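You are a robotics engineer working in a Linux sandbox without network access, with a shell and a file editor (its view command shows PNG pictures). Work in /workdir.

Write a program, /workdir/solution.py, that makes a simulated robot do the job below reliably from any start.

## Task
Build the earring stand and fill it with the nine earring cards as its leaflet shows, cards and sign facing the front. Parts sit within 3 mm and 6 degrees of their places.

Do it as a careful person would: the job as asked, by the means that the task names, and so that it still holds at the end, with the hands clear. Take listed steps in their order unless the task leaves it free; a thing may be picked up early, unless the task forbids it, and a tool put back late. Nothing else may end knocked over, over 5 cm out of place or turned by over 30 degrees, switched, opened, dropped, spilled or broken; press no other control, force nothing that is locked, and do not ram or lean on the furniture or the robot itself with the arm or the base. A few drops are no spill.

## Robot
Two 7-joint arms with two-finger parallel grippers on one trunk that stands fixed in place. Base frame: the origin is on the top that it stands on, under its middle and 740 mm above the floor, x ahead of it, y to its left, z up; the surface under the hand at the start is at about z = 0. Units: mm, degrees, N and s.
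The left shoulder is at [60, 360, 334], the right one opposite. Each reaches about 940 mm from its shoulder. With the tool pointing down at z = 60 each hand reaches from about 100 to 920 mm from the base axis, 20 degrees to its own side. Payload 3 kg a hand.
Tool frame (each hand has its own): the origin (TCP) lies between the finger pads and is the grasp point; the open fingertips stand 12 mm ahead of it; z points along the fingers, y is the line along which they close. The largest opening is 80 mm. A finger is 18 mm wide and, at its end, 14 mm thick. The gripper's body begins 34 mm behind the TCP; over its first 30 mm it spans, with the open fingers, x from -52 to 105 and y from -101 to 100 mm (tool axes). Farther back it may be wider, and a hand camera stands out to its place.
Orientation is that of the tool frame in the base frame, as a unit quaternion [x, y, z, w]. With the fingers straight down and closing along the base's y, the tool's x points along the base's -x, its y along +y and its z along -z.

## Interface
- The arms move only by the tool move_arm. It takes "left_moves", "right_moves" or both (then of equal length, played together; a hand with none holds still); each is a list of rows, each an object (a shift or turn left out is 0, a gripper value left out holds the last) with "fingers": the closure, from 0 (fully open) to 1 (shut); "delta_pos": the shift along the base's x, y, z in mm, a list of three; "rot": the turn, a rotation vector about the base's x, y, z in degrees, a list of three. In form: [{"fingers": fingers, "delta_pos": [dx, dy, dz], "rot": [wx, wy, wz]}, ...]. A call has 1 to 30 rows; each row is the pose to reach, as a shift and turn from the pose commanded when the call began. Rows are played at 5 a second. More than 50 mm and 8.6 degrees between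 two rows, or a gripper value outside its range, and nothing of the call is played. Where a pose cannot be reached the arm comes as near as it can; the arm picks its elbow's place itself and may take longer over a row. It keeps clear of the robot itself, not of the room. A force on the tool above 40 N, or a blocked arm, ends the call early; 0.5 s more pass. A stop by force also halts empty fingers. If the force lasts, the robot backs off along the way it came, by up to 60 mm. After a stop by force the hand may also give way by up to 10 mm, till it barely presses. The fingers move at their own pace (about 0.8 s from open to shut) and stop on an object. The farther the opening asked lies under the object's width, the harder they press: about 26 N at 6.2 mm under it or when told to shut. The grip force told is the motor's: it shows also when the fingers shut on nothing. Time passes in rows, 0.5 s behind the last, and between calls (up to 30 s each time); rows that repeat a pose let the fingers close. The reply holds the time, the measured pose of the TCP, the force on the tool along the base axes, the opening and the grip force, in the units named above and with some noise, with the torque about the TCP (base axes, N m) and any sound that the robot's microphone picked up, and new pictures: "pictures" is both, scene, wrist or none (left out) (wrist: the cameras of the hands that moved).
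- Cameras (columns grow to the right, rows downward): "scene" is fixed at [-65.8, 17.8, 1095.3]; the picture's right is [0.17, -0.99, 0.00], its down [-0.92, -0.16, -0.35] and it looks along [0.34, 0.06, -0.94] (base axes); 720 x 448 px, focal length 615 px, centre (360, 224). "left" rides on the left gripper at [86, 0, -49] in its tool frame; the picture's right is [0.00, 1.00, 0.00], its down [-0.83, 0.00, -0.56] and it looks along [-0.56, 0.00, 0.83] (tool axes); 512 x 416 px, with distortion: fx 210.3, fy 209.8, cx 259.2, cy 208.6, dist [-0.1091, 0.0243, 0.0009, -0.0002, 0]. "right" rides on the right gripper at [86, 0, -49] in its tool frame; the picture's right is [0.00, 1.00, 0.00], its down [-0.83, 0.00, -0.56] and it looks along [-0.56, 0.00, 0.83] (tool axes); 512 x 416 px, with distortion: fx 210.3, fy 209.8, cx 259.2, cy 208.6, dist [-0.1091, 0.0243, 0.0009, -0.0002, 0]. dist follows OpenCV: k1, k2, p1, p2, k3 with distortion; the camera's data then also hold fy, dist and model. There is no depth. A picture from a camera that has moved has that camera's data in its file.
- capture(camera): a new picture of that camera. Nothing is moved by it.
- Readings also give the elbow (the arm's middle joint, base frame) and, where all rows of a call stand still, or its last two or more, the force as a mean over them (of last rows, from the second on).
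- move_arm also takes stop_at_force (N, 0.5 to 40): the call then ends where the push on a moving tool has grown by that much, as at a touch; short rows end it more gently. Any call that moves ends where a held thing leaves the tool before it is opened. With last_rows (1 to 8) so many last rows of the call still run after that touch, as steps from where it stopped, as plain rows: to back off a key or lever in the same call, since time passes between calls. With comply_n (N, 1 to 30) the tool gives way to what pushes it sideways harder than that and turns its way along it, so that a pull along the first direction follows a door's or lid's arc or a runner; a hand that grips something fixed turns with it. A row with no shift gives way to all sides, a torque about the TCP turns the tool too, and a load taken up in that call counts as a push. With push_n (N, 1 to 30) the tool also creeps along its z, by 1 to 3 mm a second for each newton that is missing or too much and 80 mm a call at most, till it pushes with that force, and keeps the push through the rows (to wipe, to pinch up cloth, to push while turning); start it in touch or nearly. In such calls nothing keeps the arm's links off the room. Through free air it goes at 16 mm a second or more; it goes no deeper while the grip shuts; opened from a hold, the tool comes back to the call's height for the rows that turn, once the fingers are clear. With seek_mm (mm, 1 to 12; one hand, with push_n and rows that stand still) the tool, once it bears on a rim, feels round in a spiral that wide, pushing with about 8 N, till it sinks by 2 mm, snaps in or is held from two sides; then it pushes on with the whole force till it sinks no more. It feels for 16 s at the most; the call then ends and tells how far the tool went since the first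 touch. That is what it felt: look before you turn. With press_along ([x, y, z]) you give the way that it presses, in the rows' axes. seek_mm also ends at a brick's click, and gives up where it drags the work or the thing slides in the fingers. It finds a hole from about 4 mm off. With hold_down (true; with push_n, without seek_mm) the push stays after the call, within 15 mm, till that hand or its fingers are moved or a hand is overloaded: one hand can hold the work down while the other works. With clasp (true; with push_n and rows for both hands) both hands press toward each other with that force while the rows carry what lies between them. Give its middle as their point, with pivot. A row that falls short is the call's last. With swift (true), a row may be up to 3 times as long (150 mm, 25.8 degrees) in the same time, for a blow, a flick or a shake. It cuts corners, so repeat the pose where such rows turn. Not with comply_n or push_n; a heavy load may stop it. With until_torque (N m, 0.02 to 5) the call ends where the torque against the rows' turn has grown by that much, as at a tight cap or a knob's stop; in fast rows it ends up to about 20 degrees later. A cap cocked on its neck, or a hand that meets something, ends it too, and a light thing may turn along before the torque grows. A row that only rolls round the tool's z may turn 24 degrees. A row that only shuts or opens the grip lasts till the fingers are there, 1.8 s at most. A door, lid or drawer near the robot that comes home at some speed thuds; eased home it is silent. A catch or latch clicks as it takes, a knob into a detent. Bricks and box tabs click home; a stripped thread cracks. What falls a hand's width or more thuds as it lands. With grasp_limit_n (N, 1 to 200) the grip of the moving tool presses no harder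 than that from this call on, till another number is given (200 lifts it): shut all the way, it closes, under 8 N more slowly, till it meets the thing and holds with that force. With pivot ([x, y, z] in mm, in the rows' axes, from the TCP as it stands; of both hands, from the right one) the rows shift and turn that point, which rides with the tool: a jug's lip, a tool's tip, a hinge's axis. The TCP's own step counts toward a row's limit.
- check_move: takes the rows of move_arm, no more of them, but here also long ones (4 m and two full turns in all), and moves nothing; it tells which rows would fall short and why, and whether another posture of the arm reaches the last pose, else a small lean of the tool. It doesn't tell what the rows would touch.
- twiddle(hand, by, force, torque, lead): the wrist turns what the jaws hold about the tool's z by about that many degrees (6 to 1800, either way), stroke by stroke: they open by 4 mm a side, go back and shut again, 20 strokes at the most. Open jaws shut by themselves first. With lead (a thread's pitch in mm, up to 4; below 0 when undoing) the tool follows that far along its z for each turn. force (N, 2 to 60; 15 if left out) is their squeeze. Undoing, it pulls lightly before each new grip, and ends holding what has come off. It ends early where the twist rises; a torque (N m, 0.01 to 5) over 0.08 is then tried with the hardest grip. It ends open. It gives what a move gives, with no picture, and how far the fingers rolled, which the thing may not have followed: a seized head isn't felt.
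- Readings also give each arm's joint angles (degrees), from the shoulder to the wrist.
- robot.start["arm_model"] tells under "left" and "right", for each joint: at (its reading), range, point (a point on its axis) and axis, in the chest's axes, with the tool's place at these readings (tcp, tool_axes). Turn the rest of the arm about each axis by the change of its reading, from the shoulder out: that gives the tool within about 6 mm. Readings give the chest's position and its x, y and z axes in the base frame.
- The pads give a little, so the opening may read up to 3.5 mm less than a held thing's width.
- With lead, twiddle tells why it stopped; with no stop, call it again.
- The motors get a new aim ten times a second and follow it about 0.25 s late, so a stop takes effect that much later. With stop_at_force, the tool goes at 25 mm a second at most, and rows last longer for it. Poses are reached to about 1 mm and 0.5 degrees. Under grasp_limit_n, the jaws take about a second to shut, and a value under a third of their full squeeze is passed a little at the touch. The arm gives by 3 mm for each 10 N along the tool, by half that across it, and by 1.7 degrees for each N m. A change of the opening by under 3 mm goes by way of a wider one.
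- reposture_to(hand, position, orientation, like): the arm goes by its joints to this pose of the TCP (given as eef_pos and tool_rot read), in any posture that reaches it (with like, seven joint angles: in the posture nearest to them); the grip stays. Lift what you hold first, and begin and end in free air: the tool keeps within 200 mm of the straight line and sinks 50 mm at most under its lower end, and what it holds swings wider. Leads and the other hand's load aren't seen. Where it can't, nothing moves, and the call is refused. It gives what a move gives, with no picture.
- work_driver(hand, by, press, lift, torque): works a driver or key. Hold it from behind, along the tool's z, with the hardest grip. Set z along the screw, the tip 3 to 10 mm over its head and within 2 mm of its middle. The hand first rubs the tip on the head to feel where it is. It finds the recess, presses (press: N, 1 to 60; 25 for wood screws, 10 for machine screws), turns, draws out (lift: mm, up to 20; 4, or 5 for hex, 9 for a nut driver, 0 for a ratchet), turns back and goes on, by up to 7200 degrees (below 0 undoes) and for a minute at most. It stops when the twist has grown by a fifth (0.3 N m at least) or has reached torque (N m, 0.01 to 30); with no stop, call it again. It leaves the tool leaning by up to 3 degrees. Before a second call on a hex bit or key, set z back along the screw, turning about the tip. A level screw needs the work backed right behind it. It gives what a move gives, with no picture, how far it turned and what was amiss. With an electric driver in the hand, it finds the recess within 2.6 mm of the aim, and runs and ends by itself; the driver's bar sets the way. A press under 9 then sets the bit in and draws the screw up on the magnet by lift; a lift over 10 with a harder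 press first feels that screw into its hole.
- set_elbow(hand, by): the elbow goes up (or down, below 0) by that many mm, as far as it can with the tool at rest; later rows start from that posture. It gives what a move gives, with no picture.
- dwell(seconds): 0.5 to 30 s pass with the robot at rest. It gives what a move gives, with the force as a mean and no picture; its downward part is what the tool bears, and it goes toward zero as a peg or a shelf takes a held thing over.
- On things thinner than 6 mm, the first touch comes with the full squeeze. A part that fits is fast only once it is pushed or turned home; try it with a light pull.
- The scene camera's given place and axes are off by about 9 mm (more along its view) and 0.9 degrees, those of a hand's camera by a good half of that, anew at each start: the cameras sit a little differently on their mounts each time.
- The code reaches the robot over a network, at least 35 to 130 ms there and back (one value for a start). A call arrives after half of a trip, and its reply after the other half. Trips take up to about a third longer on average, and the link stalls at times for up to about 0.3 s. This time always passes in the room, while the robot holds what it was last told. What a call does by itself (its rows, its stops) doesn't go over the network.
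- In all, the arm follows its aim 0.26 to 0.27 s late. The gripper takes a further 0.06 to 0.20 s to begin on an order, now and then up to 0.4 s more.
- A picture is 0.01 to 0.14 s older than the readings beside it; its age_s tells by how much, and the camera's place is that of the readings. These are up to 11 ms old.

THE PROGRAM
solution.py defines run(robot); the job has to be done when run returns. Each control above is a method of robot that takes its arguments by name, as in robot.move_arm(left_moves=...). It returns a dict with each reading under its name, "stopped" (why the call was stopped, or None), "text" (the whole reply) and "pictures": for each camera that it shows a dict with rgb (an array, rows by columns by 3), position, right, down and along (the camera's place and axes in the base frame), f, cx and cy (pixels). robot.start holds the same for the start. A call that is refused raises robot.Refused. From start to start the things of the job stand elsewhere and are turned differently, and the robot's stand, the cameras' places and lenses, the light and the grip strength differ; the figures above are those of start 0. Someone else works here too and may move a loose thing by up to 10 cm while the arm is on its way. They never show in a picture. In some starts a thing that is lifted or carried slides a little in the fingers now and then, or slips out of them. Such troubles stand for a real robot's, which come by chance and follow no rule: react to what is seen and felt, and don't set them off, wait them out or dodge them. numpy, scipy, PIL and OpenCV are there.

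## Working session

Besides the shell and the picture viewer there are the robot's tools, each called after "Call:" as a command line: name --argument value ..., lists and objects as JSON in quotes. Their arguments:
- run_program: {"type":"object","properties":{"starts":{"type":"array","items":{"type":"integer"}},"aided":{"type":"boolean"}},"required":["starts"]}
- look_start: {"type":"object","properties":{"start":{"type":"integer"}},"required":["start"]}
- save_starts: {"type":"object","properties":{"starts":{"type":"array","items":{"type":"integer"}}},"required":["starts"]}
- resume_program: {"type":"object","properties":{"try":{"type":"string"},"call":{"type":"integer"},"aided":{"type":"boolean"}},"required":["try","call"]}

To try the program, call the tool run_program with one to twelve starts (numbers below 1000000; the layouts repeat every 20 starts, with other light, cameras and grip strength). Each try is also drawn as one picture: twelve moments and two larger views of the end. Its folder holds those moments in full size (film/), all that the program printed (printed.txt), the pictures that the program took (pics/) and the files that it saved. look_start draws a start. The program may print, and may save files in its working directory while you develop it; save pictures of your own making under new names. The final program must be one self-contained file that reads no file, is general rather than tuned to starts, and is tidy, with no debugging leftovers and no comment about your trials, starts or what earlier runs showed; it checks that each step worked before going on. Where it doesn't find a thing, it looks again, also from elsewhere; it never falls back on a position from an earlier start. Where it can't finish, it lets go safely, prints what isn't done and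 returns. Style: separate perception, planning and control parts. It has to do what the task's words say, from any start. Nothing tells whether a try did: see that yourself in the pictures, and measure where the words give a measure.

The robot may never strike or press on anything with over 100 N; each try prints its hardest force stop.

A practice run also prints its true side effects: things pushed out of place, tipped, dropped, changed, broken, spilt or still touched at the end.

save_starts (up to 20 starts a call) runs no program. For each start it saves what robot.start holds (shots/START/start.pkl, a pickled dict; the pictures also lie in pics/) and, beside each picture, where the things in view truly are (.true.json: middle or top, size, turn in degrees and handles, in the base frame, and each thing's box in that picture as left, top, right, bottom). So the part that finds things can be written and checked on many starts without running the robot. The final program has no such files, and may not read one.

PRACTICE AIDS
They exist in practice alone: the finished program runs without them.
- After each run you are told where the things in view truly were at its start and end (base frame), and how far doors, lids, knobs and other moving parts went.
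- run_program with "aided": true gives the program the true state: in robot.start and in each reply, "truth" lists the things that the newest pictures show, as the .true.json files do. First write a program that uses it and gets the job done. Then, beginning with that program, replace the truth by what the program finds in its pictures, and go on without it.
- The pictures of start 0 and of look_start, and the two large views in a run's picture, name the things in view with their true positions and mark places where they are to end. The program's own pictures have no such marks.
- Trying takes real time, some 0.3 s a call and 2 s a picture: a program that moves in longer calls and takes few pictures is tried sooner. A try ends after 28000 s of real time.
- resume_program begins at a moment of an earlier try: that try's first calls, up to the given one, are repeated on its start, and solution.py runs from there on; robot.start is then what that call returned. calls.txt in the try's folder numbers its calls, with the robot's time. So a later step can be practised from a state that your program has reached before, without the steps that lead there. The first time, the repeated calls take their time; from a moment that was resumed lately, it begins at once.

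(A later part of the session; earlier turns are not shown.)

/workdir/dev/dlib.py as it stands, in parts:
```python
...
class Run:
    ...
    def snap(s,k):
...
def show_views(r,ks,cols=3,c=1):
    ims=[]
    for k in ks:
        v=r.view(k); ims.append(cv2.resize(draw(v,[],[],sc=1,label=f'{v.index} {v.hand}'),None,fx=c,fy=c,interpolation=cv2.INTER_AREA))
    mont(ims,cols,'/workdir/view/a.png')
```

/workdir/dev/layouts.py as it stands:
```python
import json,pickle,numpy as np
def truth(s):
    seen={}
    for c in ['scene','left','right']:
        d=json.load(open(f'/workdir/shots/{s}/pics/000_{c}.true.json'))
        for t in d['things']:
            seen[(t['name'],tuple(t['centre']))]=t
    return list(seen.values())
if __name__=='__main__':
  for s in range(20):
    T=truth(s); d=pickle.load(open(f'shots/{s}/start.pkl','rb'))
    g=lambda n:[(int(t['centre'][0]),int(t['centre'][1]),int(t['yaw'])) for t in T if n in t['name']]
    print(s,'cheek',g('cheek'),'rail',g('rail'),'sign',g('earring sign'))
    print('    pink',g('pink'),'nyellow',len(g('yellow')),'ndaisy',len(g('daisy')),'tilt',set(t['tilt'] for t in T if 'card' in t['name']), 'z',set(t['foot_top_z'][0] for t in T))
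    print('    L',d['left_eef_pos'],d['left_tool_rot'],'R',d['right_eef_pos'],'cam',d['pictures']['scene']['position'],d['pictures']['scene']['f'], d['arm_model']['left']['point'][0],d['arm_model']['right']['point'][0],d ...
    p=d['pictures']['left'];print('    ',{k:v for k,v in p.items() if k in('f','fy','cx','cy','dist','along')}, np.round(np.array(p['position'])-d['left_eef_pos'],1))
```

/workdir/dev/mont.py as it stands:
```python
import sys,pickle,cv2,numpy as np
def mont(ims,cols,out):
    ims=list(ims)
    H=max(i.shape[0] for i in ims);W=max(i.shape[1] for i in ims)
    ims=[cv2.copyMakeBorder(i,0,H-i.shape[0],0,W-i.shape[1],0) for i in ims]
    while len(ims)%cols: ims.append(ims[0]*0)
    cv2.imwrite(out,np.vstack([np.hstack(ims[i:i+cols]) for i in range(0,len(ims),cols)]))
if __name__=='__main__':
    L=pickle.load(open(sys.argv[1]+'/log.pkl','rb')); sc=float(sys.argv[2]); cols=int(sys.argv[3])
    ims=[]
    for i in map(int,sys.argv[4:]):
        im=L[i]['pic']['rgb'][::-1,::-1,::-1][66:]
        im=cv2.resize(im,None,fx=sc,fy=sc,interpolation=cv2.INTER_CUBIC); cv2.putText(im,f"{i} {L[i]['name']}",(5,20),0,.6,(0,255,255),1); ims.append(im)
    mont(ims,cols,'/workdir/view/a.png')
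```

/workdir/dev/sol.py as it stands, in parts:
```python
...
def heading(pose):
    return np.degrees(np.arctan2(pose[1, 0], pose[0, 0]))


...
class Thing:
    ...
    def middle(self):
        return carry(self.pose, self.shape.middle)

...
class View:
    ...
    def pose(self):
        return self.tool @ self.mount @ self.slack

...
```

```bash
cd /workdir; cat dev/src/31_routes.py; cat dev/t20.py; cat dev/dlib.py
```

```text
AMPLE = 30.0


def hand_room(gripper, tools, obstacles, enough=AMPLE):
    """The gap round the gripper at each of the poses."""
    return gripper.at(tools).gaps(obstacles, enough).reshape(len(tools), -1).min(1)


def link_gaps(chain, joints, gripper, obstacles):
    """For each posture the gaps of the arm's links to each obstacle, to each other and to the gripper."""
    balls, tools = chain.balls(joints), chain.tools(joints)
    outer = obstacles.distances(balls[..., :3].reshape(-1, 3)).reshape(*balls.shape[:2], -1) - balls[..., 3:]
    trunk = np.concatenate([np.tile(chain.foot(), (len(balls), 1, 1)), balls[:, :7] + (0, 0, 0, 14)], axis=1)
    wrist = balls[:, -7:, None]
    folded = length(wrist[..., :3] - trunk[:, None, :, :3]) - wrist[..., 3] - trunk[:, None, :, 3]
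    local = (trunk[..., :3] - tools[:, None, :3, 3]) @ tools[:, :3, :3]
    own = gripper.distances(local.reshape(-1, 3)).reshape(*trunk.shape[:2], -1) - trunk[..., 3:]
    return np.c_[outer.min(1), folded.min((1, 2)) - 2, own.min(1) - 10]


def nearest_posture(chain, tool, joints):
    postures = chain.postures(tool)
    return postures[length(postures - joints).argmin()] if len(postures) else None


def best_postures(arm, tools, gripper, obstacles):
    """The cost and the postures of the easiest way through a row of nearby poses, or None."""
    rows = [arm.chain.postures(tools[0])]
    for before, tool in zip(tools, tools[1:]):
        postures = arm.chain.postures(tool)
        if not len(postures) or not len(rows[0]):
            return None
        change = length(rows[-1][:, None] - postures)
        smooth = change.min(1) < 8 + np.dot(apart(before, tool), (0.5, 2.5))
        rows = [row[smooth] for row in rows + [postures[change.argmin(1)]]]
    if not len(rows[0]):
        return None
    cost = np.max([arm.chain.strain(row) for row in rows], axis=0) + length(rows[-1] - arm.joints) / 400
    order = np.argsort(cost)[::len(cost) // 24 + 1]
    room = np.min([link_gaps(arm.chain, row[order], gripper, obstacles) for row in rows], axis=(0, 2))
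    cost = np.where(room > 4, cost[order] + 4 * np.maximum(1 - room / AMPLE, 0) ** 2, np.inf)
    return (cost.min(), [row[order[cost.argmin()]] for row in rows]) if np.isfinite(cost.min()) else None


def cost_of(option):
    return option[0]


def cheapest_first(options, work_out):
    """Takes (rough cost, option) in rising order and yields (cost, result) in rising order.
    work_out(option) gives (further cost, result) or None, and is put off as long as can be."""
    ready = []
    for index, (rough, option) in enumerate(options):
        while ready and ready[0][0] <= rough + 0.5:
            yield heapq.heappop(ready)[::2]
        found = work_out(option)
        if found:
            heapq.heappush(ready, (rough + found[0], index, found[1]))
    yield from (entry[::2] for entry in sorted(ready))


class Router:
    """Finds a way for one arm to a goal, as a row of postures between which its joints turn evenly.
    `barred` are pairs of postures between which the robot has refused to move.
    It keeps away from the postures in which the arm has met something."""
    ROOMY, TIGHT = (24, 14), (13, 6)
    SWEEP = np.array([1.5, 1.5, 1.0, 1.0, 0.6, 0.6, 0.35])

    def __init__(self, scene, arm, goal, barred=()):
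        self.chain, self.ends, self.barred = arm.chain, np.array([arm.joints, goal]), barred
        self.gripper, self.obstacles = arm.gripper(), scene.obstacles(arm)
        self.shunned = np.reshape([joints for joints in arm.knocks if np.abs(joints - arm.joints).max() > 8], (-1, 1, 7))
        self.end_gaps = [np.minimum(gaps, np.maximum(gaps.min(1, keepdims=True), 4)) for gaps in self.gaps(self.ends)]

    def gaps(self, joints):
        """The gripper's and the links' gaps to each obstacle, for each posture."""
        hand = self.gripper.at(self.chain.tools(joints)).gaps(self.obstacles, AMPLE)
        return hand.reshape(len(joints), -1, hand.shape[1]).min(1), link_gaps(self.chain, joints, self.gripper, self.obstacles)

    def are_clear(self, joints, margins):
        """Which postures keep the margins. Near a tight end less will do, and next to nothing only
        toward those obstacles that are as close at that end."""
        gone = np.abs(joints[:, None] - self.ends).max(-1, keepdims=True)
        clear = [np.all(gaps > np.clip(end + 0.3 * gone - 4, np.minimum(end - 1, 3), margin).min(1), axis=1)
                 for gaps, end, margin in zip(self.gaps(joints), self.end_gaps, margins)]
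        return np.all([*clear, *(np.abs(joints - self.shunned).max(-1) > 8)], axis=0)

    def free_share(self, a, b, margins):
        """How much of the way from a to b keeps the margins."""
        shares = np.linspace(0, 1, int(np.abs(b - a).max() / 2.5) + 3)
        near_ends = shares[1] * np.array([0.25, 0.55, 1.5])
        shares, free = np.sort(np.r_[shares, near_ends, 1 - near_ends]), 0
        for joints in filter(len, np.split(a + (b - a) * shares[1:, None], (6, 18))):
            clear = self.are_clear(joints, margins)
            free += np.argmin([*clear, False])
            if not clear.all():
                break
        return shares[free]

    def is_barred(self, a, b):
        return any(np.abs(np.subtract(leg, pair)).max() < 0.1 * np.abs(leg[1] - leg[0]).max() + 1
                   for pair in self.barred for leg in itertools.pairwise([a, *self.split(a, b)]))

    def shortened(self, path, margins):
        """The path without those postures that can be left out. Its own legs count as free."""
        if len(path) < 3:
            return path
        skips = (k for k in range(len(path) - 1, 1, -1)
                 if not self.is_barred(path[0], path[k]) and self.free_share(path[0], path[k], margins) == 1)
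        return path[:1] + self.shortened(path[next(skips, 1):], margins)

    def plain_path(self, margins):
        """A path that goes straight, or that lifts the tool at either end; or None."""
        lifted = [[nearest_posture(self.chain, shift(z=lift) @ self.chain.tools(end)[0], end) for lift in (0, 40, 100, 180)]
                  for end in self.ends]
        lifted = [[joints for joints in row if joints is not None and self.free_share(end, joints, margins) == 1]
                  for end, row in zip(self.ends, lifted)]
        return next(([self.ends[0], a, b, self.ends[1]] for a, b in itertools.product(*lifted)
                     if not self.is_barred(a, b) and self.free_share(a, b, margins) == 1), None)

    def grow(self, tree, toward, margins):
        """Lengthens the nearest of the tree's paths toward a posture. Returns how much of the way was free."""
        path = tree[length((np.array([path[-1] for path in tree]) - toward) * self.SWEEP).argmin()]
        share = 0 if self.is_barred(path[-1], toward) else self.free_share(path[-1], toward, margins)
        if share == 1 or share * np.abs(toward - path[-1]).max() > 4:
            tree.append(path + [path[-1] + (toward - path[-1]) * (1 if share == 1 else 0.75 * share)])
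        return share

    def winding_path(self, margins, trials):
        """Grows a tree of paths at random from either end until the two meet. Returns that path, or None."""
        random = np.random.default_rng(len(self.barred))
        trees = [[[end]] for end in self.ends]
        for one, other in itertools.islice(itertools.cycle((trees, trees[::-1])), trials):
            joints = random.normal(one[random.integers(len(one))][-1], random.choice((8, 20, 50)) / np.sqrt(self.SWEEP))
            if (self.grow(one, np.clip(joints, self.chain.low + 8, self.chain.high - 8), margins)
                    and self.grow(other, one[-1][-1], margins) == 1):
                return trees[0][-1] + trees[1][-1][-2::-1]
        return None

    def route(self):
        for margins, trials in ((self.ROOMY, 400), (self.TIGHT, 1500)):
            if path := self.plain_path(margins) or self.winding_path(margins, trials):
                path = self.shortened(path, margins)
                return [joints for leg in itertools.pairwise(path) for joints in self.split(*leg)]
        return None

    def split(self, a, b):
        """Cuts a leg into pieces on which the tool tilts little and keeps near the straight line."""
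        tools = self.chain.tools(np.linspace(a, b, 9))
        places, ups = tools[:, :3, 3], tools[:, 2, :3]
        bow = length(places - np.linspace(places[0], places[-1], 9)).max()
        if bow < 120 and (ups @ ups[0]).min() > 0.9 and places[:, 2].min() > min(places[0, 2], places[-1, 2]) - 30:
            return [b]
        return self.split(a, (a + b) / 2) + self.split((a + b) / 2, b)


@dataclass
class Sight:
    """A wish for a picture: of which points, along which compass direction and dip, and from how far.
    `swing` tells how freely the direction may differ, `roll_cost` how firm the wish for the camera's roll is."""
    points: np.ndarray
    azimuth: float
    dip: float
    distance: float
    swing: float = 30.0
    roll: float = 180.0
    roll_cost: float = 0.3


def face_sights(part):
    """Wishes for a picture of either broad side of a part in the air."""
    normal = part.pose[:3, part.shape.size.argmin()]
    return [Sight(carry(part.pose, part.shape.inner[:12]), np.degrees(np.arctan2(y, x)),
                  np.clip(np.degrees(np.arcsin(-z)), 20, 70), 110 + part.shape.size.max() / 2) for x, y, z in (normal, -normal)]


def viewpoints(scene, arm, sight, subjects, partner_postures):
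    """Yields (cost, posture) for pictures that come near the wish. The subjects don't count as hiding the points."""
    obstacles, gripper = scene.obstacles(arm, (), partner_postures), arm.gripper()
    cover = Solids.join([solids_of(thing for thing in scene.things if thing not in subjects), scene.partner(arm).solids()])
    points = np.reshape(sight.points, (-1, 3))
    rolls = {sight.roll + off: sight.roll_cost * abs(off) / 90 for off in range(-135, 181, 45)}
    to_tool = np.array([turn(y=90) @ turn(z=roll - 90) @ turn(x=-15) @ inverse(arm.mount) for roll in rolls])
    options = []
    for swung, dipped, farther in itertools.product(np.arange(-2, 2.1, 0.5), (-12, 0, 12, 24), (1, 1.3, 1.7)):
        eye = (shift(*points.mean(0)) @ turn(z=sight.azimuth + swung * sight.swing) @ turn(y=sight.dip + dipped)
               @ shift(-sight.distance * farther))
        cost = swung ** 2 + (dipped / 15) ** 2 + 4 * (farther - 1) + 8 * cover.hide(eye[:3, 3], points).mean()
        options += [(cost + extra, tool) for extra, tool in zip(rolls.values(), eye @ to_tool)]

    def work_out(tool):
        found = hand_room(gripper, [tool], obstacles)[0] > 18 and best_postures(arm, [tool], gripper, obstacles)
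        return found and (found[0], found[1][0])

    return cheapest_first(sorted(options, key=cost_of), work_out)
# how often can a part that fell flat near its origin be fetched?
from dlib import *
import re,collections
rng=np.random.default_rng(int(sys.argv[2]) if len(sys.argv)>2 else 0); res=collections.defaultdict(list); kinds=sys.argv[1].split(',')
for d in ['27_41','27_42','27_45','27_46','27_49','27_51','29_53','27_54','27_55','30_56','30_59','30_50']:
    r=Run(d); F=[l for l in open(r.dir+'/dbg.txt') if l.startswith(' FETCH')]
    for kind in kinds:
      for rep in range(2):
        l=rng.choice([l for l in F if kind in l.split('[')[0]]); sc,_,place=r.snap(int(l.split()[-1])); foot=np.array(re.search(r'\[(.*?)\]',l).group(1).split(),float)
        part=min(sc.things,key=lambda t:length(t.pose[:3,3]-foot)); p0=part.pose; m0=part.middle; part.carrier=None
        O=Solids.join([solids_of(t for t in sc.things if t is not part)]+[Solids.balls(a.chain.foot()).grown(-20) for a in sc.arms.values()]); sh=part.shape
        for k in range(3000):
            att=turn(x=rng.choice([90,-90])) if kind=='cheek' else turn(y=rng.choice([90,-90]+[0,180]*(kind=='rail')))
            R=turn(z=heading(p0)+rng.normal(0,20 if kind in('rail','sign') else 90))@att@shift(*-sh.middle); h=-carry(R,sh.corners)[:,2].min(); floor=rng.choice([0,17,26])
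            xy=m0[:2]+rng.normal(0,25 if kind in('rail','sign') else 70,2); part.pose=shift(*xy,floor+h)@R
            if sh.core.at(part.pose).gaps(O,5).min(initial=5)>-.1 and not overlaps(part,sc.things) and (floor==0 or O.distances([[*xy,floor-1]]).min()<=0): break
        t=time.time(); o=next(Relay(sc,part,place).fetches(),None); res[kind].append((bool(o),time.time()-t))
        if not o: print(d,place.name,part.middle.round(),'x',part.pose[:3,0].round(1),'z',part.pose[:3,2].round(1),'gap %.0f'%sh.solids.at(part.pose).gaps(O,50).min(),'col %.0f'%min(length((part.middle-a.chain.shoulder)[:2]) for a in sc.arms.values()),'%.0fs'%(time.time()-t),flush=True)
for k,v in res.items(): print(k,np.mean(v,0))
import os; os.environ['OMP_NUM_THREADS']=os.environ['OPENBLAS_NUM_THREADS']='1'
import sys,pickle,json,time,glob
sys.path.insert(0,'/workdir/dev')
import sol
from sol import *
from mont import mont
from layouts import truth
np.set_printoptions(suppress=True,precision=2,linewidth=200)
def leaflet_places(b): return list(itertools.chain(*leaflet_steps(b)))
def true_things(T):
    out=[]
    for t in T:
        n=t['name']; yaw=t['yaw']+90
        if 'cheek' in n: sh=CHEEK
        elif 'post' in n: sh=POST
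        elif 'rail' in n: sh=RAIL
        elif 'earring sign' in n: sh=SIGN
        elif 'earring card' in n: sh=CARDS[[k for k in CARDS if k in n][0]]
        elif 'stand base' in n: sh=BASE
        elif 'parts block' in n: sh=HOLDER
        elif 'card block' in n: sh=RACK
        else: continue
        out.append(Thing(n,sh,shift(*t['centre'])@turn(z=yaw)@turn(y=-t['tilt'] if 'earring card' in n else 0)@shift(*-sh.middle)))
    return out
def views_of(run):
    L=pickle.load(open(f'/workdir/runs/{run}/log.pkl','rb')); M={h:GIVEN_MOUNT.copy() for h in HANDS}; V=[]
    for e in L:
        p=e['pic'];h=e['hand']
        ax=Rotation.from_matrix(np.transpose([p[k] for k in('right','down','along')])).as_matrix()
        if 'read' in e:
            r=e['read'];o=OTHER[h]
            tool=pose_of(r[h+'_eef_pos'],ax@GIVEN_MOUNT[:3,:3].T); ot=pose_of(r[o+'_eef_pos'],Rotation.from_quat(r[o+'_tool_rot']).as_matrix())
            cover=Solids.join([Solids.join([HAND,finger_solids(r[h+'_width'])]).at(tool),hand_solids(r[o+'_width']).at(ot)])
        else: tool=pose_of(e['eef'][:3,3],ax@GIVEN_MOUNT[:3,:3].T); cover=Solids(**e['cover'])
        V.append(View(p,tool,M[h],cover)); V[-1].hand=h; V[-1].name=e['name']
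    return V,M
def draw(view,subjects,things,sc=2,crop=True,pad=25,label=''):
    im=cv2.resize(np.clip(view.picture['rgb'][...,::-1]*(150/np.exp(view.table_colour[1])),0,255).astype('u1'),None,fx=sc,fy=sc,interpolation=cv2.INTER_CUBIC); P=[]
    for t in subjects:
        l=Outline(t,view,things)
        if not len(l.point): continue
        l.measure(2.); m=l.misses(); P+=list(l.pixel)
        for p,w,e in zip(l.pixel,l.worth,m):
            c=(0,255,0) if w>.3 and abs(e)<.7 else (0,255,255) if w>.3 and abs(e)<1.3 else (0,0,255)
            q=np.round((p+.5)*sc-.5).astype(int); im[q[1],q[0]]=c
            if sc>=2: im[q[1]:q[1]+2,q[0]:q[0]+2]=c
    if crop and P:
        lo=np.maximum((np.min(P,0)-pad)*sc,0).astype(int);hi=((np.max(P,0)+pad)*sc).astype(int); im=im[lo[1]:hi[1],lo[0]:hi[0]]
    if view.pose[2,1]>0: im=im[::-1,::-1]
    im=im.copy(); cv2.putText(im,label,(3,14),0,.5,(0,255,255),1)
    return im
FLAT=lambda a,b:(a,a,0,0,0,b)
def face_rows(t,v,T):
    l=Outline(t,v,T)
    if not len(l.point): return []
    l.measure(2.); e=t.shape.edges; rows=[]; m=l.misses()
    for i in np.flatnonzero(l.worth>.5):
        k=np.flatnonzero((length(e.point-l.local[0][i])<1e-6))[0]; r={}
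        for n in e.normals[k]:
            a=np.abs(n).argmax()
            key=('xyz'[a]+'+-'[int(n[a]<0)],round(e.point[k][a],2)) if abs(n[a])>.9999 and t.shape is not POST or a==2 else ('r',0)
            r[key]=r.get(key,0)+(dot(n,l.local[2][i])*l.scale[i])*(np.sign(n[a]) if key[0]!='r' else .5 if t.shape is POST else 1)
        rows.append((r,m[i]))
    return rows
def faces(rows):
    keys=sorted({k for r,_ in rows for k in r}); A=np.array([[r.get(k,0) for k in keys] for r,_ in rows]); b=np.array([m for _,m in rows]); x=np.zeros(len(keys))
    for c in(2,1,.5,.5):
        w=1/(1+((b-A@x)/c)**2); H=(A.T*w)@A+np.eye(len(keys))*.3; x=np.linalg.solve(H,(A.T*w)@b)
    sd=np.sqrt(np.diag(np.linalg.inv(H)))
    print('  '.join(f'{k[0]}{k[1]:g}>{k[1]+d:.2f}' for k,d,s in zip(keys,x,sd) if s<.5))
def shape_of(k): return Shape('white',[k]) if isinstance(k,tuple) else CARDS[k] if k in CARDS else getattr(sol,k)
def things_of(L): return [Thing(n,shape_of(k),p.copy()) for n,k,p in L]
class Run:
    def __init__(s,n):
        s.dir='/workdir/runs/%03d_start%d'%tuple(map(int,n.split('_'))); s.d=pickle.load(open(s.dir+'/dbg.pkl','rb')); s.startno=int(s.dir.split('start')[1])
        s.pics=sorted((f for f in glob.glob(s.dir+'/pics/*.png') if '/000_' not in f),key=lambda f:int(os.path.basename(f).split('_')[0]))
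        s.mounts=s.d['mounts']; s.things=things_of(s.d['things'])
    @functools.cache
    def tc(s,h):
        f=glob.glob(s.dir+f'/pics/000_{h}.png') or [s.pics[next(i for i,e in enumerate(s.d['views']) if e['hand']==h)]]
        return table_colour_in(dict(rgb=cv2.imread(f[0])[...,::-1]))
    def view(s,i,mount=None):
        e=s.d['views'][i]; v=View(dict(e['pic'],rgb=cv2.imread(s.pics[i])[...,::-1].copy()),e['tool'],s.mounts[e['hand']] if mount is None else mount,Solids(**e['cover']),s.tc(e['hand'])); v.hand=e['hand']; v.index=i%len(s.pics); return v
    def fit(s,k,after=True):
        r=s.d['fits'][k]; T=things_of(r['before']); V=[s.view(i,m) for i,m in zip(r['views'],r['mounts'])]; f=Freedom(T[:r['n']],r['frame'],r['spread'],r.get('loose',1))
        for v,sl in zip(V,r['slack' if after else 'slack0']): v.slack=sl
        if after: f.set(r['six'])
        return f,V,T,[T[i] for i in r['anchors']]
    def snap(s,k):
        class R: start=s.d['start']
        e=s.d['snaps'][k]; d=Driver(R); sc=d.scene; sc.things=things_of(e['things']); sc.fixtures=Solids(**e['fixtures'])
        g=lambda i:None if i is None else sc.things[i]
        for t,c in zip(sc.things,e['carriers']): t.carrier=g(c)
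        for h,a in e['arms'].items(): vars(sc.arms[h]).update(a,load=g(a['load']),grasp=a['grasp'] and Grasp(**a['grasp']))
        places=leaflet_places(sc.things[0]) if sc.things else []
        for p,i in zip(places,e['parts']): p.part=g(i)
        return sc,places,next((p for p in places if p.name==e['place']),None)
def show_fits(r,ks,cols=4,W=400,H=330,after=True):
    ims=[]
    for k in ks:
        f,V,T,A=r.fit(k,after)
        for v in V:
            im=draw(v,f.things,T,sc=3,pad=30); c=min(W/im.shape[1],H/im.shape[0]); im=cv2.resize(im,None,fx=c,fy=c,interpolation=cv2.INTER_AREA)
            cv2.putText(im,f'{k}/{v.index}',(3,14),0,.5,(0,255,255),1); ims.append(im)
    mont(ims,cols,'/workdir/view/a.png')
def show_views(r,ks,cols=3,c=1):
    ims=[]
    for k in ks:
        v=r.view(k); ims.append(cv2.resize(draw(v,[],[],sc=1,label=f'{v.index} {v.hand}'),None,fx=c,fy=c,interpolation=cv2.INTER_AREA))
    mont(ims,cols,'/workdir/view/a.png')
```

```bash
cd /workdir; dev/py - <<'E'
from dlib import *
r=Run('37_78')
sc,places,place=r.snap(32)
for t in sc.things: print(t.name,t.middle.round(),round(heading(t.pose)),t.pose[:3,2].round(2),t.carrier and t.carrier.name)
print(place.name)
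n=[i for i,v in enumerate(r.d['views']) if v['call']<=499][-3:]
show_views(r,n)
E
grep -v "^   fit\|glide\|meanF" runs/037_start78/dbg.txt | sed -n '/snap 2[89]/,$p' | cut -c1-170 | head -50
```

```text
base [330. -20.  13.] 0 [-0.  0.  1.] None
leaflet [ 667. -709.  104.] 0 [0.47 0.   0.88] None
leaflet [664. 202. 104.] 2 [0.47 0.02 0.88] None
parts block [ 259. -203.   13.] 3 [-0. -0.  1.] None
cheek [ 322. -117.   65.] 0 [0. 0. 1.] base
cheek [322.  77.  66.] 0 [-0. -0.  1.] base
post [ 334. -177.  112.] 3 [-0. -0.  1.] parts block
post [ 336. -221.  112.] 3 [-0. -0.  1.] parts block
card block [244. 257.   9.] 15 [-0.  0.  1.] None
hoop card [366.  39. 155.] 0 [-0.11  0.    0.99] base
drop card [366. -20. 154.] 0 [-0.11  0.    0.99] base
daisy card [183. 302.  38.] 15 [-0.08 -0.02  1.  ] card block
hoop card [257. 199.  38.] 15 [-0.08 -0.02  1.  ] card block
drop card [242. 256.  38.] 15 [-0.08 -0.02  1.  ] card block
daisy card [226. 313.  38.] 15 [-0.08 -0.02  1.  ] card block
hoop card [366. -79. 155.] 0 [-0.11 -0.    0.99] base
drop card [285. 268.  38.] 15 [-0.08 -0.02  1.  ] card block
daisy card [306. 120.   5.] 89 [ 1. -0. -0.] None
rail [275. -20.  55.] 0 [ 0.01 -0.    1.  ] base
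rail [369. -21. 123.] 0 [-0. -0.  1.] base
rail [322. -21.  89.] 0 [0. 0. 1.] base
sign [445. 191.  18.] -5 [-0.  0.  1.] None
left card on the middle rail
 FETCH daisy card [273.01 325.2 5. ] right grasp [0. 0. 67.] [0. 0. -1.] w1.5 r0 cost 1.0 [39. 61. 46. 81. -48. 58. -9.] call 449 t 700 snap 28
 fit96 card block [59] [-0.59 0.54 -0. 0. -0. 0. ] agree 0.87 doubt 0.68
 grip 1.1 F [0.6, 0.0, -0.3] [-0.03, -0.01, -0.02]
 DELIVER right 3 cost 0.9 [49. 3. 7. 139. 3. 40. -37.] call 462 t 746 snap 29
TROUBLE in deliver the daisy card slipped out of the fingers snap 30
NOTE find_fallen daisy card [325.33 38.4 33.15] call 464 t 749 snap 31
 fit97 daisy card [60, 61, 62, 63] [0. 0. 0. 0. 0. 0.] agree 0.02 doubt 8.03
 fit98 daisy card [60, 61, 62, 63] [0. 0. 0. 0. 0. 0.] agree 0.32 doubt 0.79
 fit99 daisy card [60, 61, 62, 63] [0. 0. 0. 0. 0. 0.] agree 0.52 doubt 1.31
 fit100 daisy card [60, 61, 62, 63] [7.61 -2.9 -4.5 2.57 -1.03 -34.68] agree 0.80 doubt 2.49
 fit101 daisy card [60, 61, 62, 63] [0.98 8.29 -9.22 0.76 -4.77 -1.75] agree 0.62 doubt 3.36
 fit102 daisy card [60, 61, 62, 63] [0. 0. 0. 0. 0. 0.] agree 0.49 doubt 1.43
 fit103 daisy card [64, 65, 66, 60, 61, 62, 63] [5.32 0.67 -0.21 -1.09 -1.79 -17.82] agree 0.89 doubt 0.99
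NOTE flipped daisy card [60, 61, 62, 63] [-1.21 -0.92 0. 0. ]
NOTE found daisy card [306.5 120.5 5.3] x [0. 0.03 1. ] z [1. -0. -0.] call 499 t 790 snap 32
NOTE truly [307.0, 120.0, 3.0] -90.0 90 off 2
NOTE not seated [-48.8 82.16 -82.65 126.46 1.68 126.4 ]
 FETCH daisy card [228.96 314.06 5. ] right grasp [0. -13. 67.] [0. 0.28 -0.96] w1.5 r0 cost 2.3 [50. 44. 25. 105. -20. 22. -21.] call 499 t 790 snap 33
 fit104 card block [67] [0.31 -0.41 -0. -0. -0. -0.02] agree 0.83 doubt 0.67
 grip 1.1 F [-0.5, -0.3, -0.2] [-0.05, 0.04, 0.0]
 DELIVER right 3 cost 2.6 [41. -2. 14. 149. 30. 24. -61.] call 511 t 815 snap 34
 fit105 base [68, 69] [0.18 0.24 -0. -0. -0. -0.14] agree 0.87 doubt 0.48
 fit106 rail [68, 69] [-0.2 0.1 -0.19 0.17 0.46 -0.03] agree 0.84 doubt 0.52
 fit107 daisy card [68, 69] [-1.15 -0.09 -0.29 0.01 -0.21 0.4 ] agree 0.91 doubt 0.53
 flips daisy card [68, 69] [0.14 0.07 0. 0. ]
 LOWER True h 0.8
 fit108 daisy card [70, 71] [-0.4 -0.79 0.01 0.76 -0.11 -0.38] agree 0.83 doubt 0.74
 holds [0. -0.79 -0.02 0.77 -4.61 -0.35]
== middle card on the middle rail call 537 t 850 snap 35
 FETCH hoop card [259.9 199.7 5. ] right grasp [0. 0. 67.] [0. 0. -1.] w1.5 r0 cost 0.2 [65. 31. 6. 117. -5. 32. -31.] call 537 t 850 snap 36
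 fit109 card block [72] [-0.11 -0.63 -0. 0. -0. -0.01] agree 0.89 doubt 0.76
 grip 1.0 F [-0.3, 0.2, 0.0] [-0.05, -0.02, 0.0]
 DELIVER right 3 cost 0.7 [57. -5. -6. 148. 3. 38. -41.] call 557 t 879 snap 37
 fit110 base [73, 74] [-0.11 -0.02 0. -0. -0. 0.08] agree 0.88 doubt 0.50
 fit111 rail [73, 74] [0.04 0.07 0.03 0.25 -0.03 -0.01] agree 0.82 doubt 1.00
 fit112 hoop card [73, 74] [-0.84 -0.09 -0.23 0.02 -0.16 -0.07] agree 0.70 doubt 0.71
 flips hoop card [73, 74] [0.19 0.09 0. 0. ]
 LOWER True h 0.5
 fit113 hoop card [75, 76] [-0.39 0.26 0.5 -0.29 0.34 -0.26] agree 0.87 doubt 0.87
 holds [-0.03 0.26 0.47 -0.28 -4.16 -0.28]
== right card on the middle rail call 584 t 919 snap 38
 FETCH daisy card [185.73 301.37 5. ] right grasp [0. -13. 67.] [0. 0.57 -0.82] w1.5 r0 cost 1.4 [45. 45. 32. 119. -0. -7. -41.] call 584 t 919 snap 39
 fit114 card block [77] [-0.37 0.52 0. -0. -0. 0.34] agree 0.83 doubt 0.69
 grip 1.1 F [0.5, 0.0, 0.3] [0.02, -0.03, -0.01]
 HANDOVER from right grasp [0. 0. 2.] [0. 0. 1.] w1.5 r0 at [511.45 -33.02 227.48] cost 1.6 1.7 call 603 t 950 snap 40
NOTE unlike 610 [-22. 51. 98. 90. -4. -12. 56.] [-22. 52. 101. 90. 9. -12. 42.]
NOTE unlike 611 [-31. 53. 106. 86. -5. -14. 69.] [-31. 54. 111. 85. 14. -14. 48.]
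 fit115 daisy card [78, 79] [-0.38 0.1 0.51 -0.27 -0.27 -0.06] agree 0.81 doubt 0.72
 flips daisy card [78, 79] [0.18 0.12 0. 0. ]
 fit116 daisy card [79, 80, 81] [-0.01 -0.01 0.27 0.06 -0.05 0.17] agree 0.88 doubt 0.67
```

View /workdir/view/a.png

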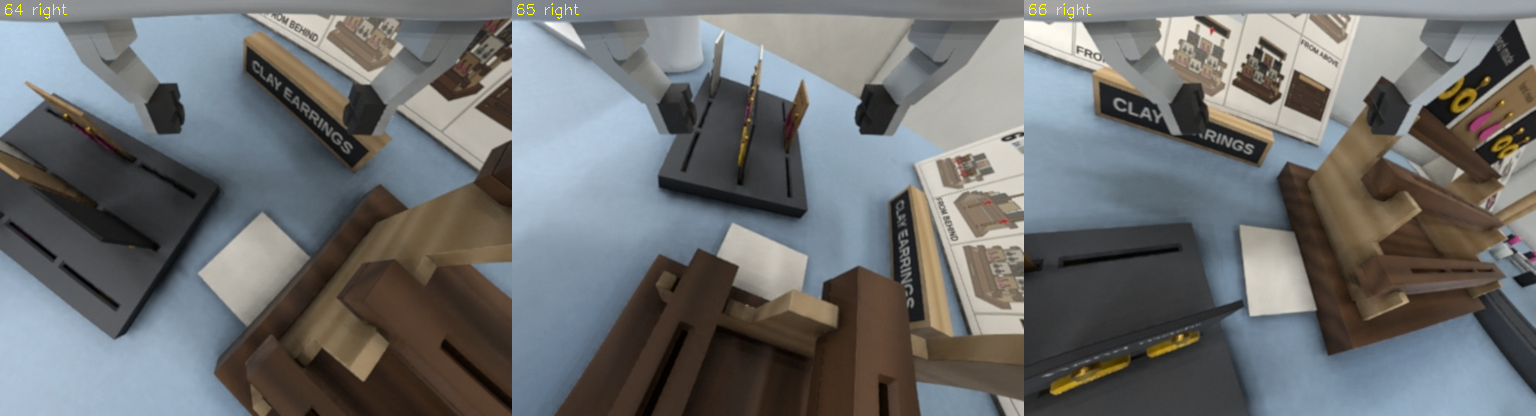

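```bash
cd /workdir; for d in runs/0{17,2[0-9],3[0-9]}_*; do [ -f $d/dbg.txt ] && grep -H "slipped\|NOTE truly\|NOTE found.* x " $d/dbg.txt | sed 's/runs.//;s/.dbg.txt//;s/NOTE //;s/TROUBLE in//;s/ out of the fingers//;s/_start/_/' | cut -c1-130 | head -7; done 2>/dev/null | head -90; cat dev/x_drop.py
```

```text
017_5: fetch the cheek slipped snap 1
017_8: fetch the rail slipped snap 8
024_40:found rail [368.5 79.9 122.3] x [1. 0. 0.01] z [-0.01 0. 1. ] call 655 t 1233 snap 63
024_40:found sign [401. 80.6 216. ] x [1. 0. 0.02] z [-0.02 0. 1. ] call 682 t 1282 snap 66
024_43:found rail [324.3 81.1 91.8] x [1. -0.03 0.02] z [-0.02 -0.01 1. ] call 690 t 1307 snap 60
024_54:found hoop card [217.1 137. 37.6] x [-0.12 -0.83 0.54] z [0.98 -0.18 -0.06] call 442 t 916 snap 53
024_54:found hoop card [318.6 330.8 119.5] x [0.99 -0. 0.1 ] z [-0.1 0.01 0.99] call 497 t 1013 snap 58
024_54:found drop card [258.4 -120.4 4.7] x [-0.01 0. 1. ] z [1. -0. 0.01] call 988 t 1870 snap 83
024_54:found drop card [327.9 -150.3 33.3] x [-0.09 0.99 0.07] z [-0.01 0.07 -1. ] call 1074 t 1999 snap 96
024_57:found hoop card [370.8 88.5 155.9] x [1. -0. -0.06] z [0.06 0. 1. ] call 307 t 568 snap 28
024_57:found rail [322.2 29.5 88.3] x [1. 0. -0.] z [0. -0. 1.] call 749 t 1397 snap 79
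024_57:found rail [368.7 29.5 122.5] x [1. -0. 0.01] z [-0.01 -0. 1. ] call 777 t 1444 snap 82
024_57:found sign [401.4 29.6 216.3] x [1. -0. 0.03] z [-0.03 0. 1. ] call 802 t 1489 snap 85
026_44:found hoop card [373.4 -235. 41.8] x [0.09 0.8 -0.59] z [0.99 -0.02 0.13] call 692 t 1293 snap 56
027_42:found cheek [324.4 527.4 69.2] x [1. 0. -0.06] z [0.06 0.01 1. ] call 165 t 288 snap 5
027_46: fetch the rail slipped snap 8
027_46:found rail [242.2 -349. 9.7] x [0.26 0.97 -0. ] z [0. 0. 1.] call 190 t 363 snap 10
027_46: fetch the rail slipped snap 12
027_46:found rail [244.4 -356.5 9.3] x [0.34 0.94 -0. ] z [0. 0. 1.] call 252 t 479 snap 14
027_46: deliver the rail slipped snap 17
027_46:found rail [248.3 -347.2 9.5] x [-0.4 -0.92 0. ] z [0. 0. 1.] call 301 t 581 snap 19
027_49:found rail [359. -449.8 9.7] x [0. -1. 0.02] z [0. 0.02 1. ] call 270 t 484 snap 24
027_51:found hoop card [268.8 79.9 121.1] x [0.99 -0.01 0.11] z [-0.11 0. 0.99] call 390 t 764 snap 35
027_52:found rail [492.3 149.7 9.4] x [0. 1. -0.] z [-0. 0. 1.] call 281 t 502 snap 23
027_52: examine the daisy card slipped snap 50
027_52:found daisy card [642.7 154.5 4.8] x [0. 0.01 1. ] z [0.95 -0.3 0. ] call 547 t 997 snap 52
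027_52:found daisy card [242.9 -103.3 4.6] x [0. -0. 1.] z [0.54 -0.84 -0. ] call 688 t 1242 snap 67
029_52: fetch the drop card slipped snap 51
029_52:found drop card [251.3 647.6 31.7] x [0.99 -0. 0.13] z [-0.13 -0.19 0.97] call 1284 t 2001 snap 73
029_52:found drop card [200. 478.7 1.6] x [-0. 0. -1.] z [0.1 -1. -0.01] call 1368 t 2132 snap 78
030_47: advance the cheek slipped snap 6
030_48:found rail [313.9 448.9 9.7] x [-0.01 1. 0. ] z [0. -0. 1.] call 383 t 619 snap 23
030_48:truly [314.0, 449.0, 10.0] -180.0 0 off 0
030_48:found rail [313.8 449. 9.5] x [-0. 1. 0.] z [-0. -0. 1.] call 434 t 697 snap 27
030_48:truly [314.0, 449.0, 10.0] -180.0 0 off 1
030_48:found rail [314. 449. 9.6] x [-0. 1. 0.] z [-0. -0. 1.] call 479 t 761 snap 31
030_48:truly [314.0, 449.0, 10.0] -180.0 0 off 0
030_48:found rail [313.8 448.9 9.7] x [-0.01 1. 0. ] z [0. -0. 1.] call 527 t 834 snap 35
030_50: advance the sign slipped snap 60
030_50:found sign [427.3 260.9 11.1] x [-0.01 -0. 1. ] z [-0.99 -0.16 -0.01] call 1007 t 1626 snap 66
030_50:truly [427.0, 261.0, 11.0] -81.0 90 off 0
030_56: advance the hoop card slipped snap 40
030_56:found hoop card [288.4 252.1 20.2] x [-0.02 0.03 1. ] z [0.99 -0.16 0.03] call 603 t 1019 snap 42
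030_56:truly [365.0, 89.0, 155.0] -90.0 6 off 225
030_56: advance the daisy card slipped snap 50
030_56:found daisy card [306. 375.9 39.3] x [0.99 -0.16 0.03] z [-0.03 -0. 1. ] call 783 t 1291 snap 52
030_56:truly [305.0, 376.0, 38.0] -99.0 3 off 2
030_56: advance the drop card slipped snap 59
030_58: fetch the cheek slipped snap 5
030_58:found cheek [236. -225.1 66.2] x [1. 0.04 0. ] z [-0. 0. 1.] call 226 t 346 snap 7
030_58:truly [236.0, -225.0, 66.0] -87.0 0 off 0
030_58: advance the drop card slipped snap 48
030_58:found drop card [241.1 256.4 38.2] x [0.96 0.27 0.1 ] z [-0.1 -0.03 0.99] call 754 t 1214 snap 50
030_58:truly [240.0, 256.0, 38.0] -75.0 6 off 1
030_58: advance the drop card slipped snap 57
030_59: advance the cheek slipped snap 6
030_59:found cheek [340.7 -254.7 86.2] x [0.99 -0.14 0. ] z [-0. -0. 1.] call 194 t 285 snap 8
030_59:truly [341.0, -255.0, 86.0] -98.0 0 off 0
030_59: advance the post slipped snap 60
030_59:found post [485.3 -216.7 106.2] x [0.94 -0.33 -0.01] z [0.01 0.01 1. ] call 1040 t 1554 snap 62
030_59:truly [486.0, -217.0, 106.0] -98.0 1 off 1
031_48:found rail [533.3 -200.5 9.2] x [-0. 0.01 -1. ] z [-0. 1. 0.01] call 316 t 509 snap 23
031_48:truly [534.0, -200.0, 9.0] 0.0 90 off 1
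032_61:found daisy card [277.2 -69.5 88.1] x [0.99 -0. -0.12] z [0.12 0. 0.99] call 891 t 1393 snap 54
032_61:truly [276.0, -70.0, 87.0] -90.0 6 off 2
032_62:found hoop card [371.3 490.2 154.6] x [0.99 -0. -0.12] z [0.12 -0. 0.99] call 802 t 1269 snap 47
032_62:truly [317.0, 430.0, 121.0] -90.0 6 off 88
032_65:found drop card [371.2 -70.4 155.7] x [0.99 0. -0.11] z [0.11 -0. 0.99] call 688 t 1084 snap 40
032_65:truly [370.0, -71.0, 155.0] -90.0 6 off 1
032_65:found hoop card [371.3 -129.7 155.3] x [0.99 0.01 -0.12] z [0.12 -0. 0.99] call 786 t 1237 snap 45
032_65:truly [370.0, -130.0, 155.0] -90.0 6 off 1
032_68:found drop card [271.3 -78.6 88. ] x [0.99 0. 0.11] z [-0.11 -0.01 0.99] call 1126 t 1825 snap 65
032_68:truly [270.0, -79.0, 87.0] -90.0 6 off 2
032_68:found sign [407.3 -18.9 216.2] x [1. 0. 0.] z [-0. -0. 1.] call 1191 t 1931 snap 70
032_68:truly [407.0, -20.0, 216.0] -90.0 2 off 1
037_71:found hoop card [268.5 80.1 120.7] x [1. 0. 0.1] z [-0.1 0. 1. ] call 528 t 914 snap 36
037_71:truly [267.0, 80.0, 121.0] -90.0 6 off 2
037_75: deliver the rail slipped snap 26
037_75:found rail [544.6 125.8 9.6] x [0.98 0.19 0. ] z [-0. -0. 1.] call 263 t 456 snap 28
037_75:truly [545.0, 126.0, 10.0] 101.0 0 off 1
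037_78: deliver the daisy card slipped snap 30
037_78:found daisy card [306.5 120.5 5.3] x [0. 0.03 1. ] z [1. -0. -0.] call 499 t 790 snap 32
037_78:truly [307.0, 120.0, 3.0] -90.0 90 off 2
_fetch=Builder.fetch
def _dropping(s,part,arm,grasp,reach):
    _fetch(s,part,arm,grasp,reach); d=s.driver
    if 'rng' not in DBG: DBG['rng']=np.random.default_rng(int(d.robot.start['pictures']['left']['rgb'].sum())); DBG['drops']=[]
    rng=DBG['rng']; kind=part.name.split()[-1]
    if arm.load and id(part) not in DBG['drops'] and rng.random()<DROP.get(kind,0):
        DBG['drops'].append(id(part)); far=rng.random()<.5
        goal=shift(*(rng.uniform((-30,-30,10),(30,30,50)) if far else (0,0,0)))@arm.aim
        if hand_room(arm.gripper(),[goal],s.scene.obstacles(arm))[0]>10: d.glide(arm,goal,10)
        P('NOTE injected drop',part.name,part.middle.round(),_at(s))
        d.robot.move_arm(**{arm.hand+'_moves':[{'fingers':max(1-(grasp.width+8)/WIDEST,0)}]*2})
        d.play(arm,[{'fingers':1}]*2,arm.aim)
Builder.fetch=_dropping
DROP=dict(cheek=.2,rail=.07,card=.13,post=.3,sign=.5)
```

```bash
cd /workdir; sed -n '1,190p' dev/src/00_geometry.py | grep -v '^$' | sed -n '20,175p'; sed -n '/^@dataclass/,$p' dev/src/30_kinematics.py
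```

```text
    """A hand or its load met something where nothing should be."""
# ======================================================================================================
# Geometry
# ======================================================================================================
def pose_of(position, rotation=None):
    pose = np.eye(4)
    pose[:3, 3] = position
    if rotation is not None:
        pose[:3, :3] = rotation
    return pose
def shift(x=0.0, y=0.0, z=0.0):
    return pose_of((x, y, z))
def turn(x=0.0, y=0.0, z=0.0):
    return pose_of((0, 0, 0), cv2.Rodrigues(np.radians([float(x), y, z]))[0])
def motion(six):
    """The pose for a shift and a rotation vector."""
    return shift(*six[:3]) @ turn(*six[3:])
def six_of(pose):
    return np.r_[pose[:3, 3], Rotation.from_matrix(pose[:3, :3]).as_rotvec(degrees=True)]
def inverse(pose):
    return np.linalg.inv(pose)
def carry(pose, points):
    return np.asarray(points) @ pose[:3, :3].T + pose[:3, 3]
def apart(a, b):
    """The distance and the angle between two poses."""
    six = six_of(inverse(a) @ b)
    return length(six[:3]), length(six[3:])
def between(a, b, share):
    """The pose at that share of the straight way from a to b."""
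    return a @ motion(six_of(inverse(a) @ b) * share)
def spun(pose, degrees):
    """The pose turned about the upright through its origin."""
    return pose_of(pose[:3, 3], turn(z=degrees)[:3, :3] @ pose[:3, :3])
def turn_about(point, x=0.0, y=0.0, z=0.0):
    return shift(*point) @ turn(x, y, z) @ inverse(shift(*point))
def lattice(xs, ys, zs):
    return np.array(list(itertools.product(xs, ys, zs)), float)
def both_ways(*values):
    return sorted({side * value for value in values for side in SIDES})
def heading(pose):
    return np.degrees(np.arctan2(pose[1, 0], pose[0, 0]))
def dot(a, b):
    return np.einsum("...i,...i->...", a, b)
def length(vectors):
    return np.sqrt(dot(vectors, vectors))
def unit(vectors):
    return vectors / np.maximum(length(vectors), 1e-9)[..., None]
@dataclass
class Solids:
    """Turned boxes: middles, axes (as columns), half sizes and a radius added all round. A ball has no size."""
    middle: np.ndarray
    axes: np.ndarray
    half: np.ndarray
    radius: np.ndarray
    @staticmethod
    def boxes(spans):
        """From rows of (x from, x to, y from, y to, z from, z to)."""
        spans = np.array(spans, float).reshape(-1, 3, 2)
        return Solids(spans.mean(2), np.tile(np.eye(3), (len(spans), 1, 1)), np.abs(np.diff(spans)[..., 0]) / 2,
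                      np.zeros(len(spans)))
    @staticmethod
    def balls(rows):
        """From rows of (x, y, z, radius)."""
        rows = np.reshape(rows, (-1, 4))
        return Solids.boxes(np.repeat(rows[:, :3], 2, axis=1)).grown(rows[:, 3])
    @staticmethod
    def join(groups):
        groups = [vars(group).values() for group in (Solids.boxes([]), *groups)]
        return Solids(*map(np.concatenate, zip(*groups)))
    def at(self, poses):
        """These solids at one pose, or at each of several poses."""
        poses = np.reshape(poses, (-1, 1, 4, 4))
        middle = (poses[..., :3, :3] @ self.middle[..., None])[..., 0] + poses[..., :3, 3]
        return Solids(middle.reshape(-1, 3), (poses[..., :3, :3] @ self.axes).reshape(-1, 3, 3),
                      np.tile(self.half, (len(poses), 1)), np.tile(self.radius, len(poses)))
    def grown(self, margin):
        return replace(self, radius=self.radius + margin)
    def distances(self, points):
        """From each point (rows) to each solid (columns)."""
        local = np.tensordot(points, self.axes, (1, 1)) - np.einsum("bi,bij->bj", self.middle, self.axes)
        return length(np.maximum(np.abs(local) - self.half, 0)) - self.radius
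    def gaps(self, others, enough):
        """From each solid (rows) to each of the others (columns): below 0 the overlap, and `enough` at the most."""
        gaps = others.distances(self.middle) - (length(self.half) + self.radius)[:, None]
        i, j = np.nonzero(gaps < enough)
        a, b = self.half[i], others.half[j]
        rot = self.axes[i].transpose(0, 2, 1) @ others.axes[j]
        t = np.einsum("ni,nij->nj", others.middle[j] - self.middle[i], self.axes[i])
        size = np.abs(rot)
        gap = np.maximum(np.abs(t) - a - dot(size, b[:, None]),
                         np.abs(np.einsum("ni,nij->nj", t, rot)) - b - np.einsum("ni,nij->nj", a, size)).max(1)
        for (m, m1, m2), (n, n1, n2) in itertools.product(((0, 1, 2), (1, 2, 0), (2, 0, 1)), repeat=2):
            sine = np.hypot(rot[:, m1, n], rot[:, m2, n])
            across = (np.abs(t[:, m2] * rot[:, m1, n] - t[:, m1] * rot[:, m2, n])
                      - a[:, m1] * size[:, m2, n] - a[:, m2] * size[:, m1, n]
                      - b[:, n1] * size[:, m, n2] - b[:, n2] * size[:, m, n1])
            gap = np.where(sine > 0.05, np.maximum(gap, across / np.maximum(sine, 0.05)), gap)
        gap = np.maximum(gap, length(np.maximum(np.abs(t) - a, 0)) - length(b))
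        gaps[i, j] = np.maximum(gaps[i, j], gap - self.radius[i] - others.radius[j])
        return np.minimum(gaps, enough)
    def hide(self, eye, points):
        """Which of the points lie behind a solid, seen from the eye."""
        return self.free_shares(eye, points) < 1
    def free_shares(self, eye, points):
        """How much of the line from the eye to each point lies before the first solid."""
        shares = np.ones(len(points))
        rays = points - eye
        offset = self.middle - eye
        reach = length(self.half) + self.radius
        along = unit(rays) @ offset.T
        i, j = np.nonzero((dot(offset, offset) - along ** 2 < reach ** 2) & (along > -reach))
        origin = np.einsum("bi,bij->bj", -offset, self.axes)[j]
        ray = np.einsum("ni,nij->nj", rays[i], self.axes[j])
        ray[np.abs(ray) < 1e-9] = 1e-9
        middle, spread = -origin / ray, (self.half + self.radius[:, None])[j] / np.abs(ray)
        enter, leave = (middle - spread).max(1, initial=0), (middle + spread).min(1, initial=1)
        np.minimum.at(shares, i[enter < leave], enter[enter < leave])
        return shares
@dataclass(eq=False)
class Arm:
    """What is known of one arm. `aim` is the commanded pose, `grip` the pose of the load in the tool frame;
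    `knocks` are the postures in which it has met something on its way."""
    hand: str
    chain: Chain
    mount: np.ndarray = field(default_factory=GIVEN_MOUNT.copy)
    tool: np.ndarray = None
    aim: np.ndarray = None
    joints: np.ndarray = None
    opening: float = WIDEST
    force: np.ndarray = None
    load: Thing = None
    grip: np.ndarray = None
    grasp: "Grasp" = None
    knocks: list = field(default_factory=list)

    @property
    def side(self):
        return np.sign(self.chain.shoulder[1])

    @property
    def held(self):
        """The grasp as the load now lies in it."""
        slid = max(apart(self.grasp.pose, inverse(self.grip))) > 2.5
        return replace(self.grasp, pose=inverse(self.grip)) if slid else self.grasp

    def gripper(self):
        """The hand and its load, in the tool frame."""
        load = [self.load.shape.solids.at(self.grip)] if self.load else []
        return Solids.join([hand_solids(self.opening)] + load)

    def solids(self, joints=None, margin=0.0):
        """The arm as it stands or in a given posture, with a margin round its links."""
        tool = self.tool if joints is None else self.chain.tools(joints)
        links = np.r_[self.chain.foot(), self.chain.balls(self.joints if joints is None else joints)[0]]
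        return Solids.join([Solids.balls(links).grown(margin), hand_solids(self.opening).at(tool)])


@dataclass
class Scene:
    arms: dict
    fixtures: Solids = None
    things: list = field(default_factory=list)

    def partner(self, arm):
        return self.arms[OTHER[arm.hand]]

    def loaded_arm(self):
        return next((arm for arm in self.arms.values() if arm.load), None)

    def group(self, thing):
        """The thing's carrier with all that it carries."""
        carrier = thing.carrier or thing
        return [carrier] + [other for other in self.things if other.carrier is carrier]

    def obstacles(self, arm, without=(), partner_postures=None):
        """What the arm has to keep clear of. The other arm counts as it stands, or in the given postures."""
        things = [thing for thing in self.things if thing is not arm.load and thing not in without]
        partner = [self.partner(arm).solids(joints, 8.0) for joints in partner_postures or [None]]
        return Solids.join([self.fixtures, solids_of(things), *partner])
```

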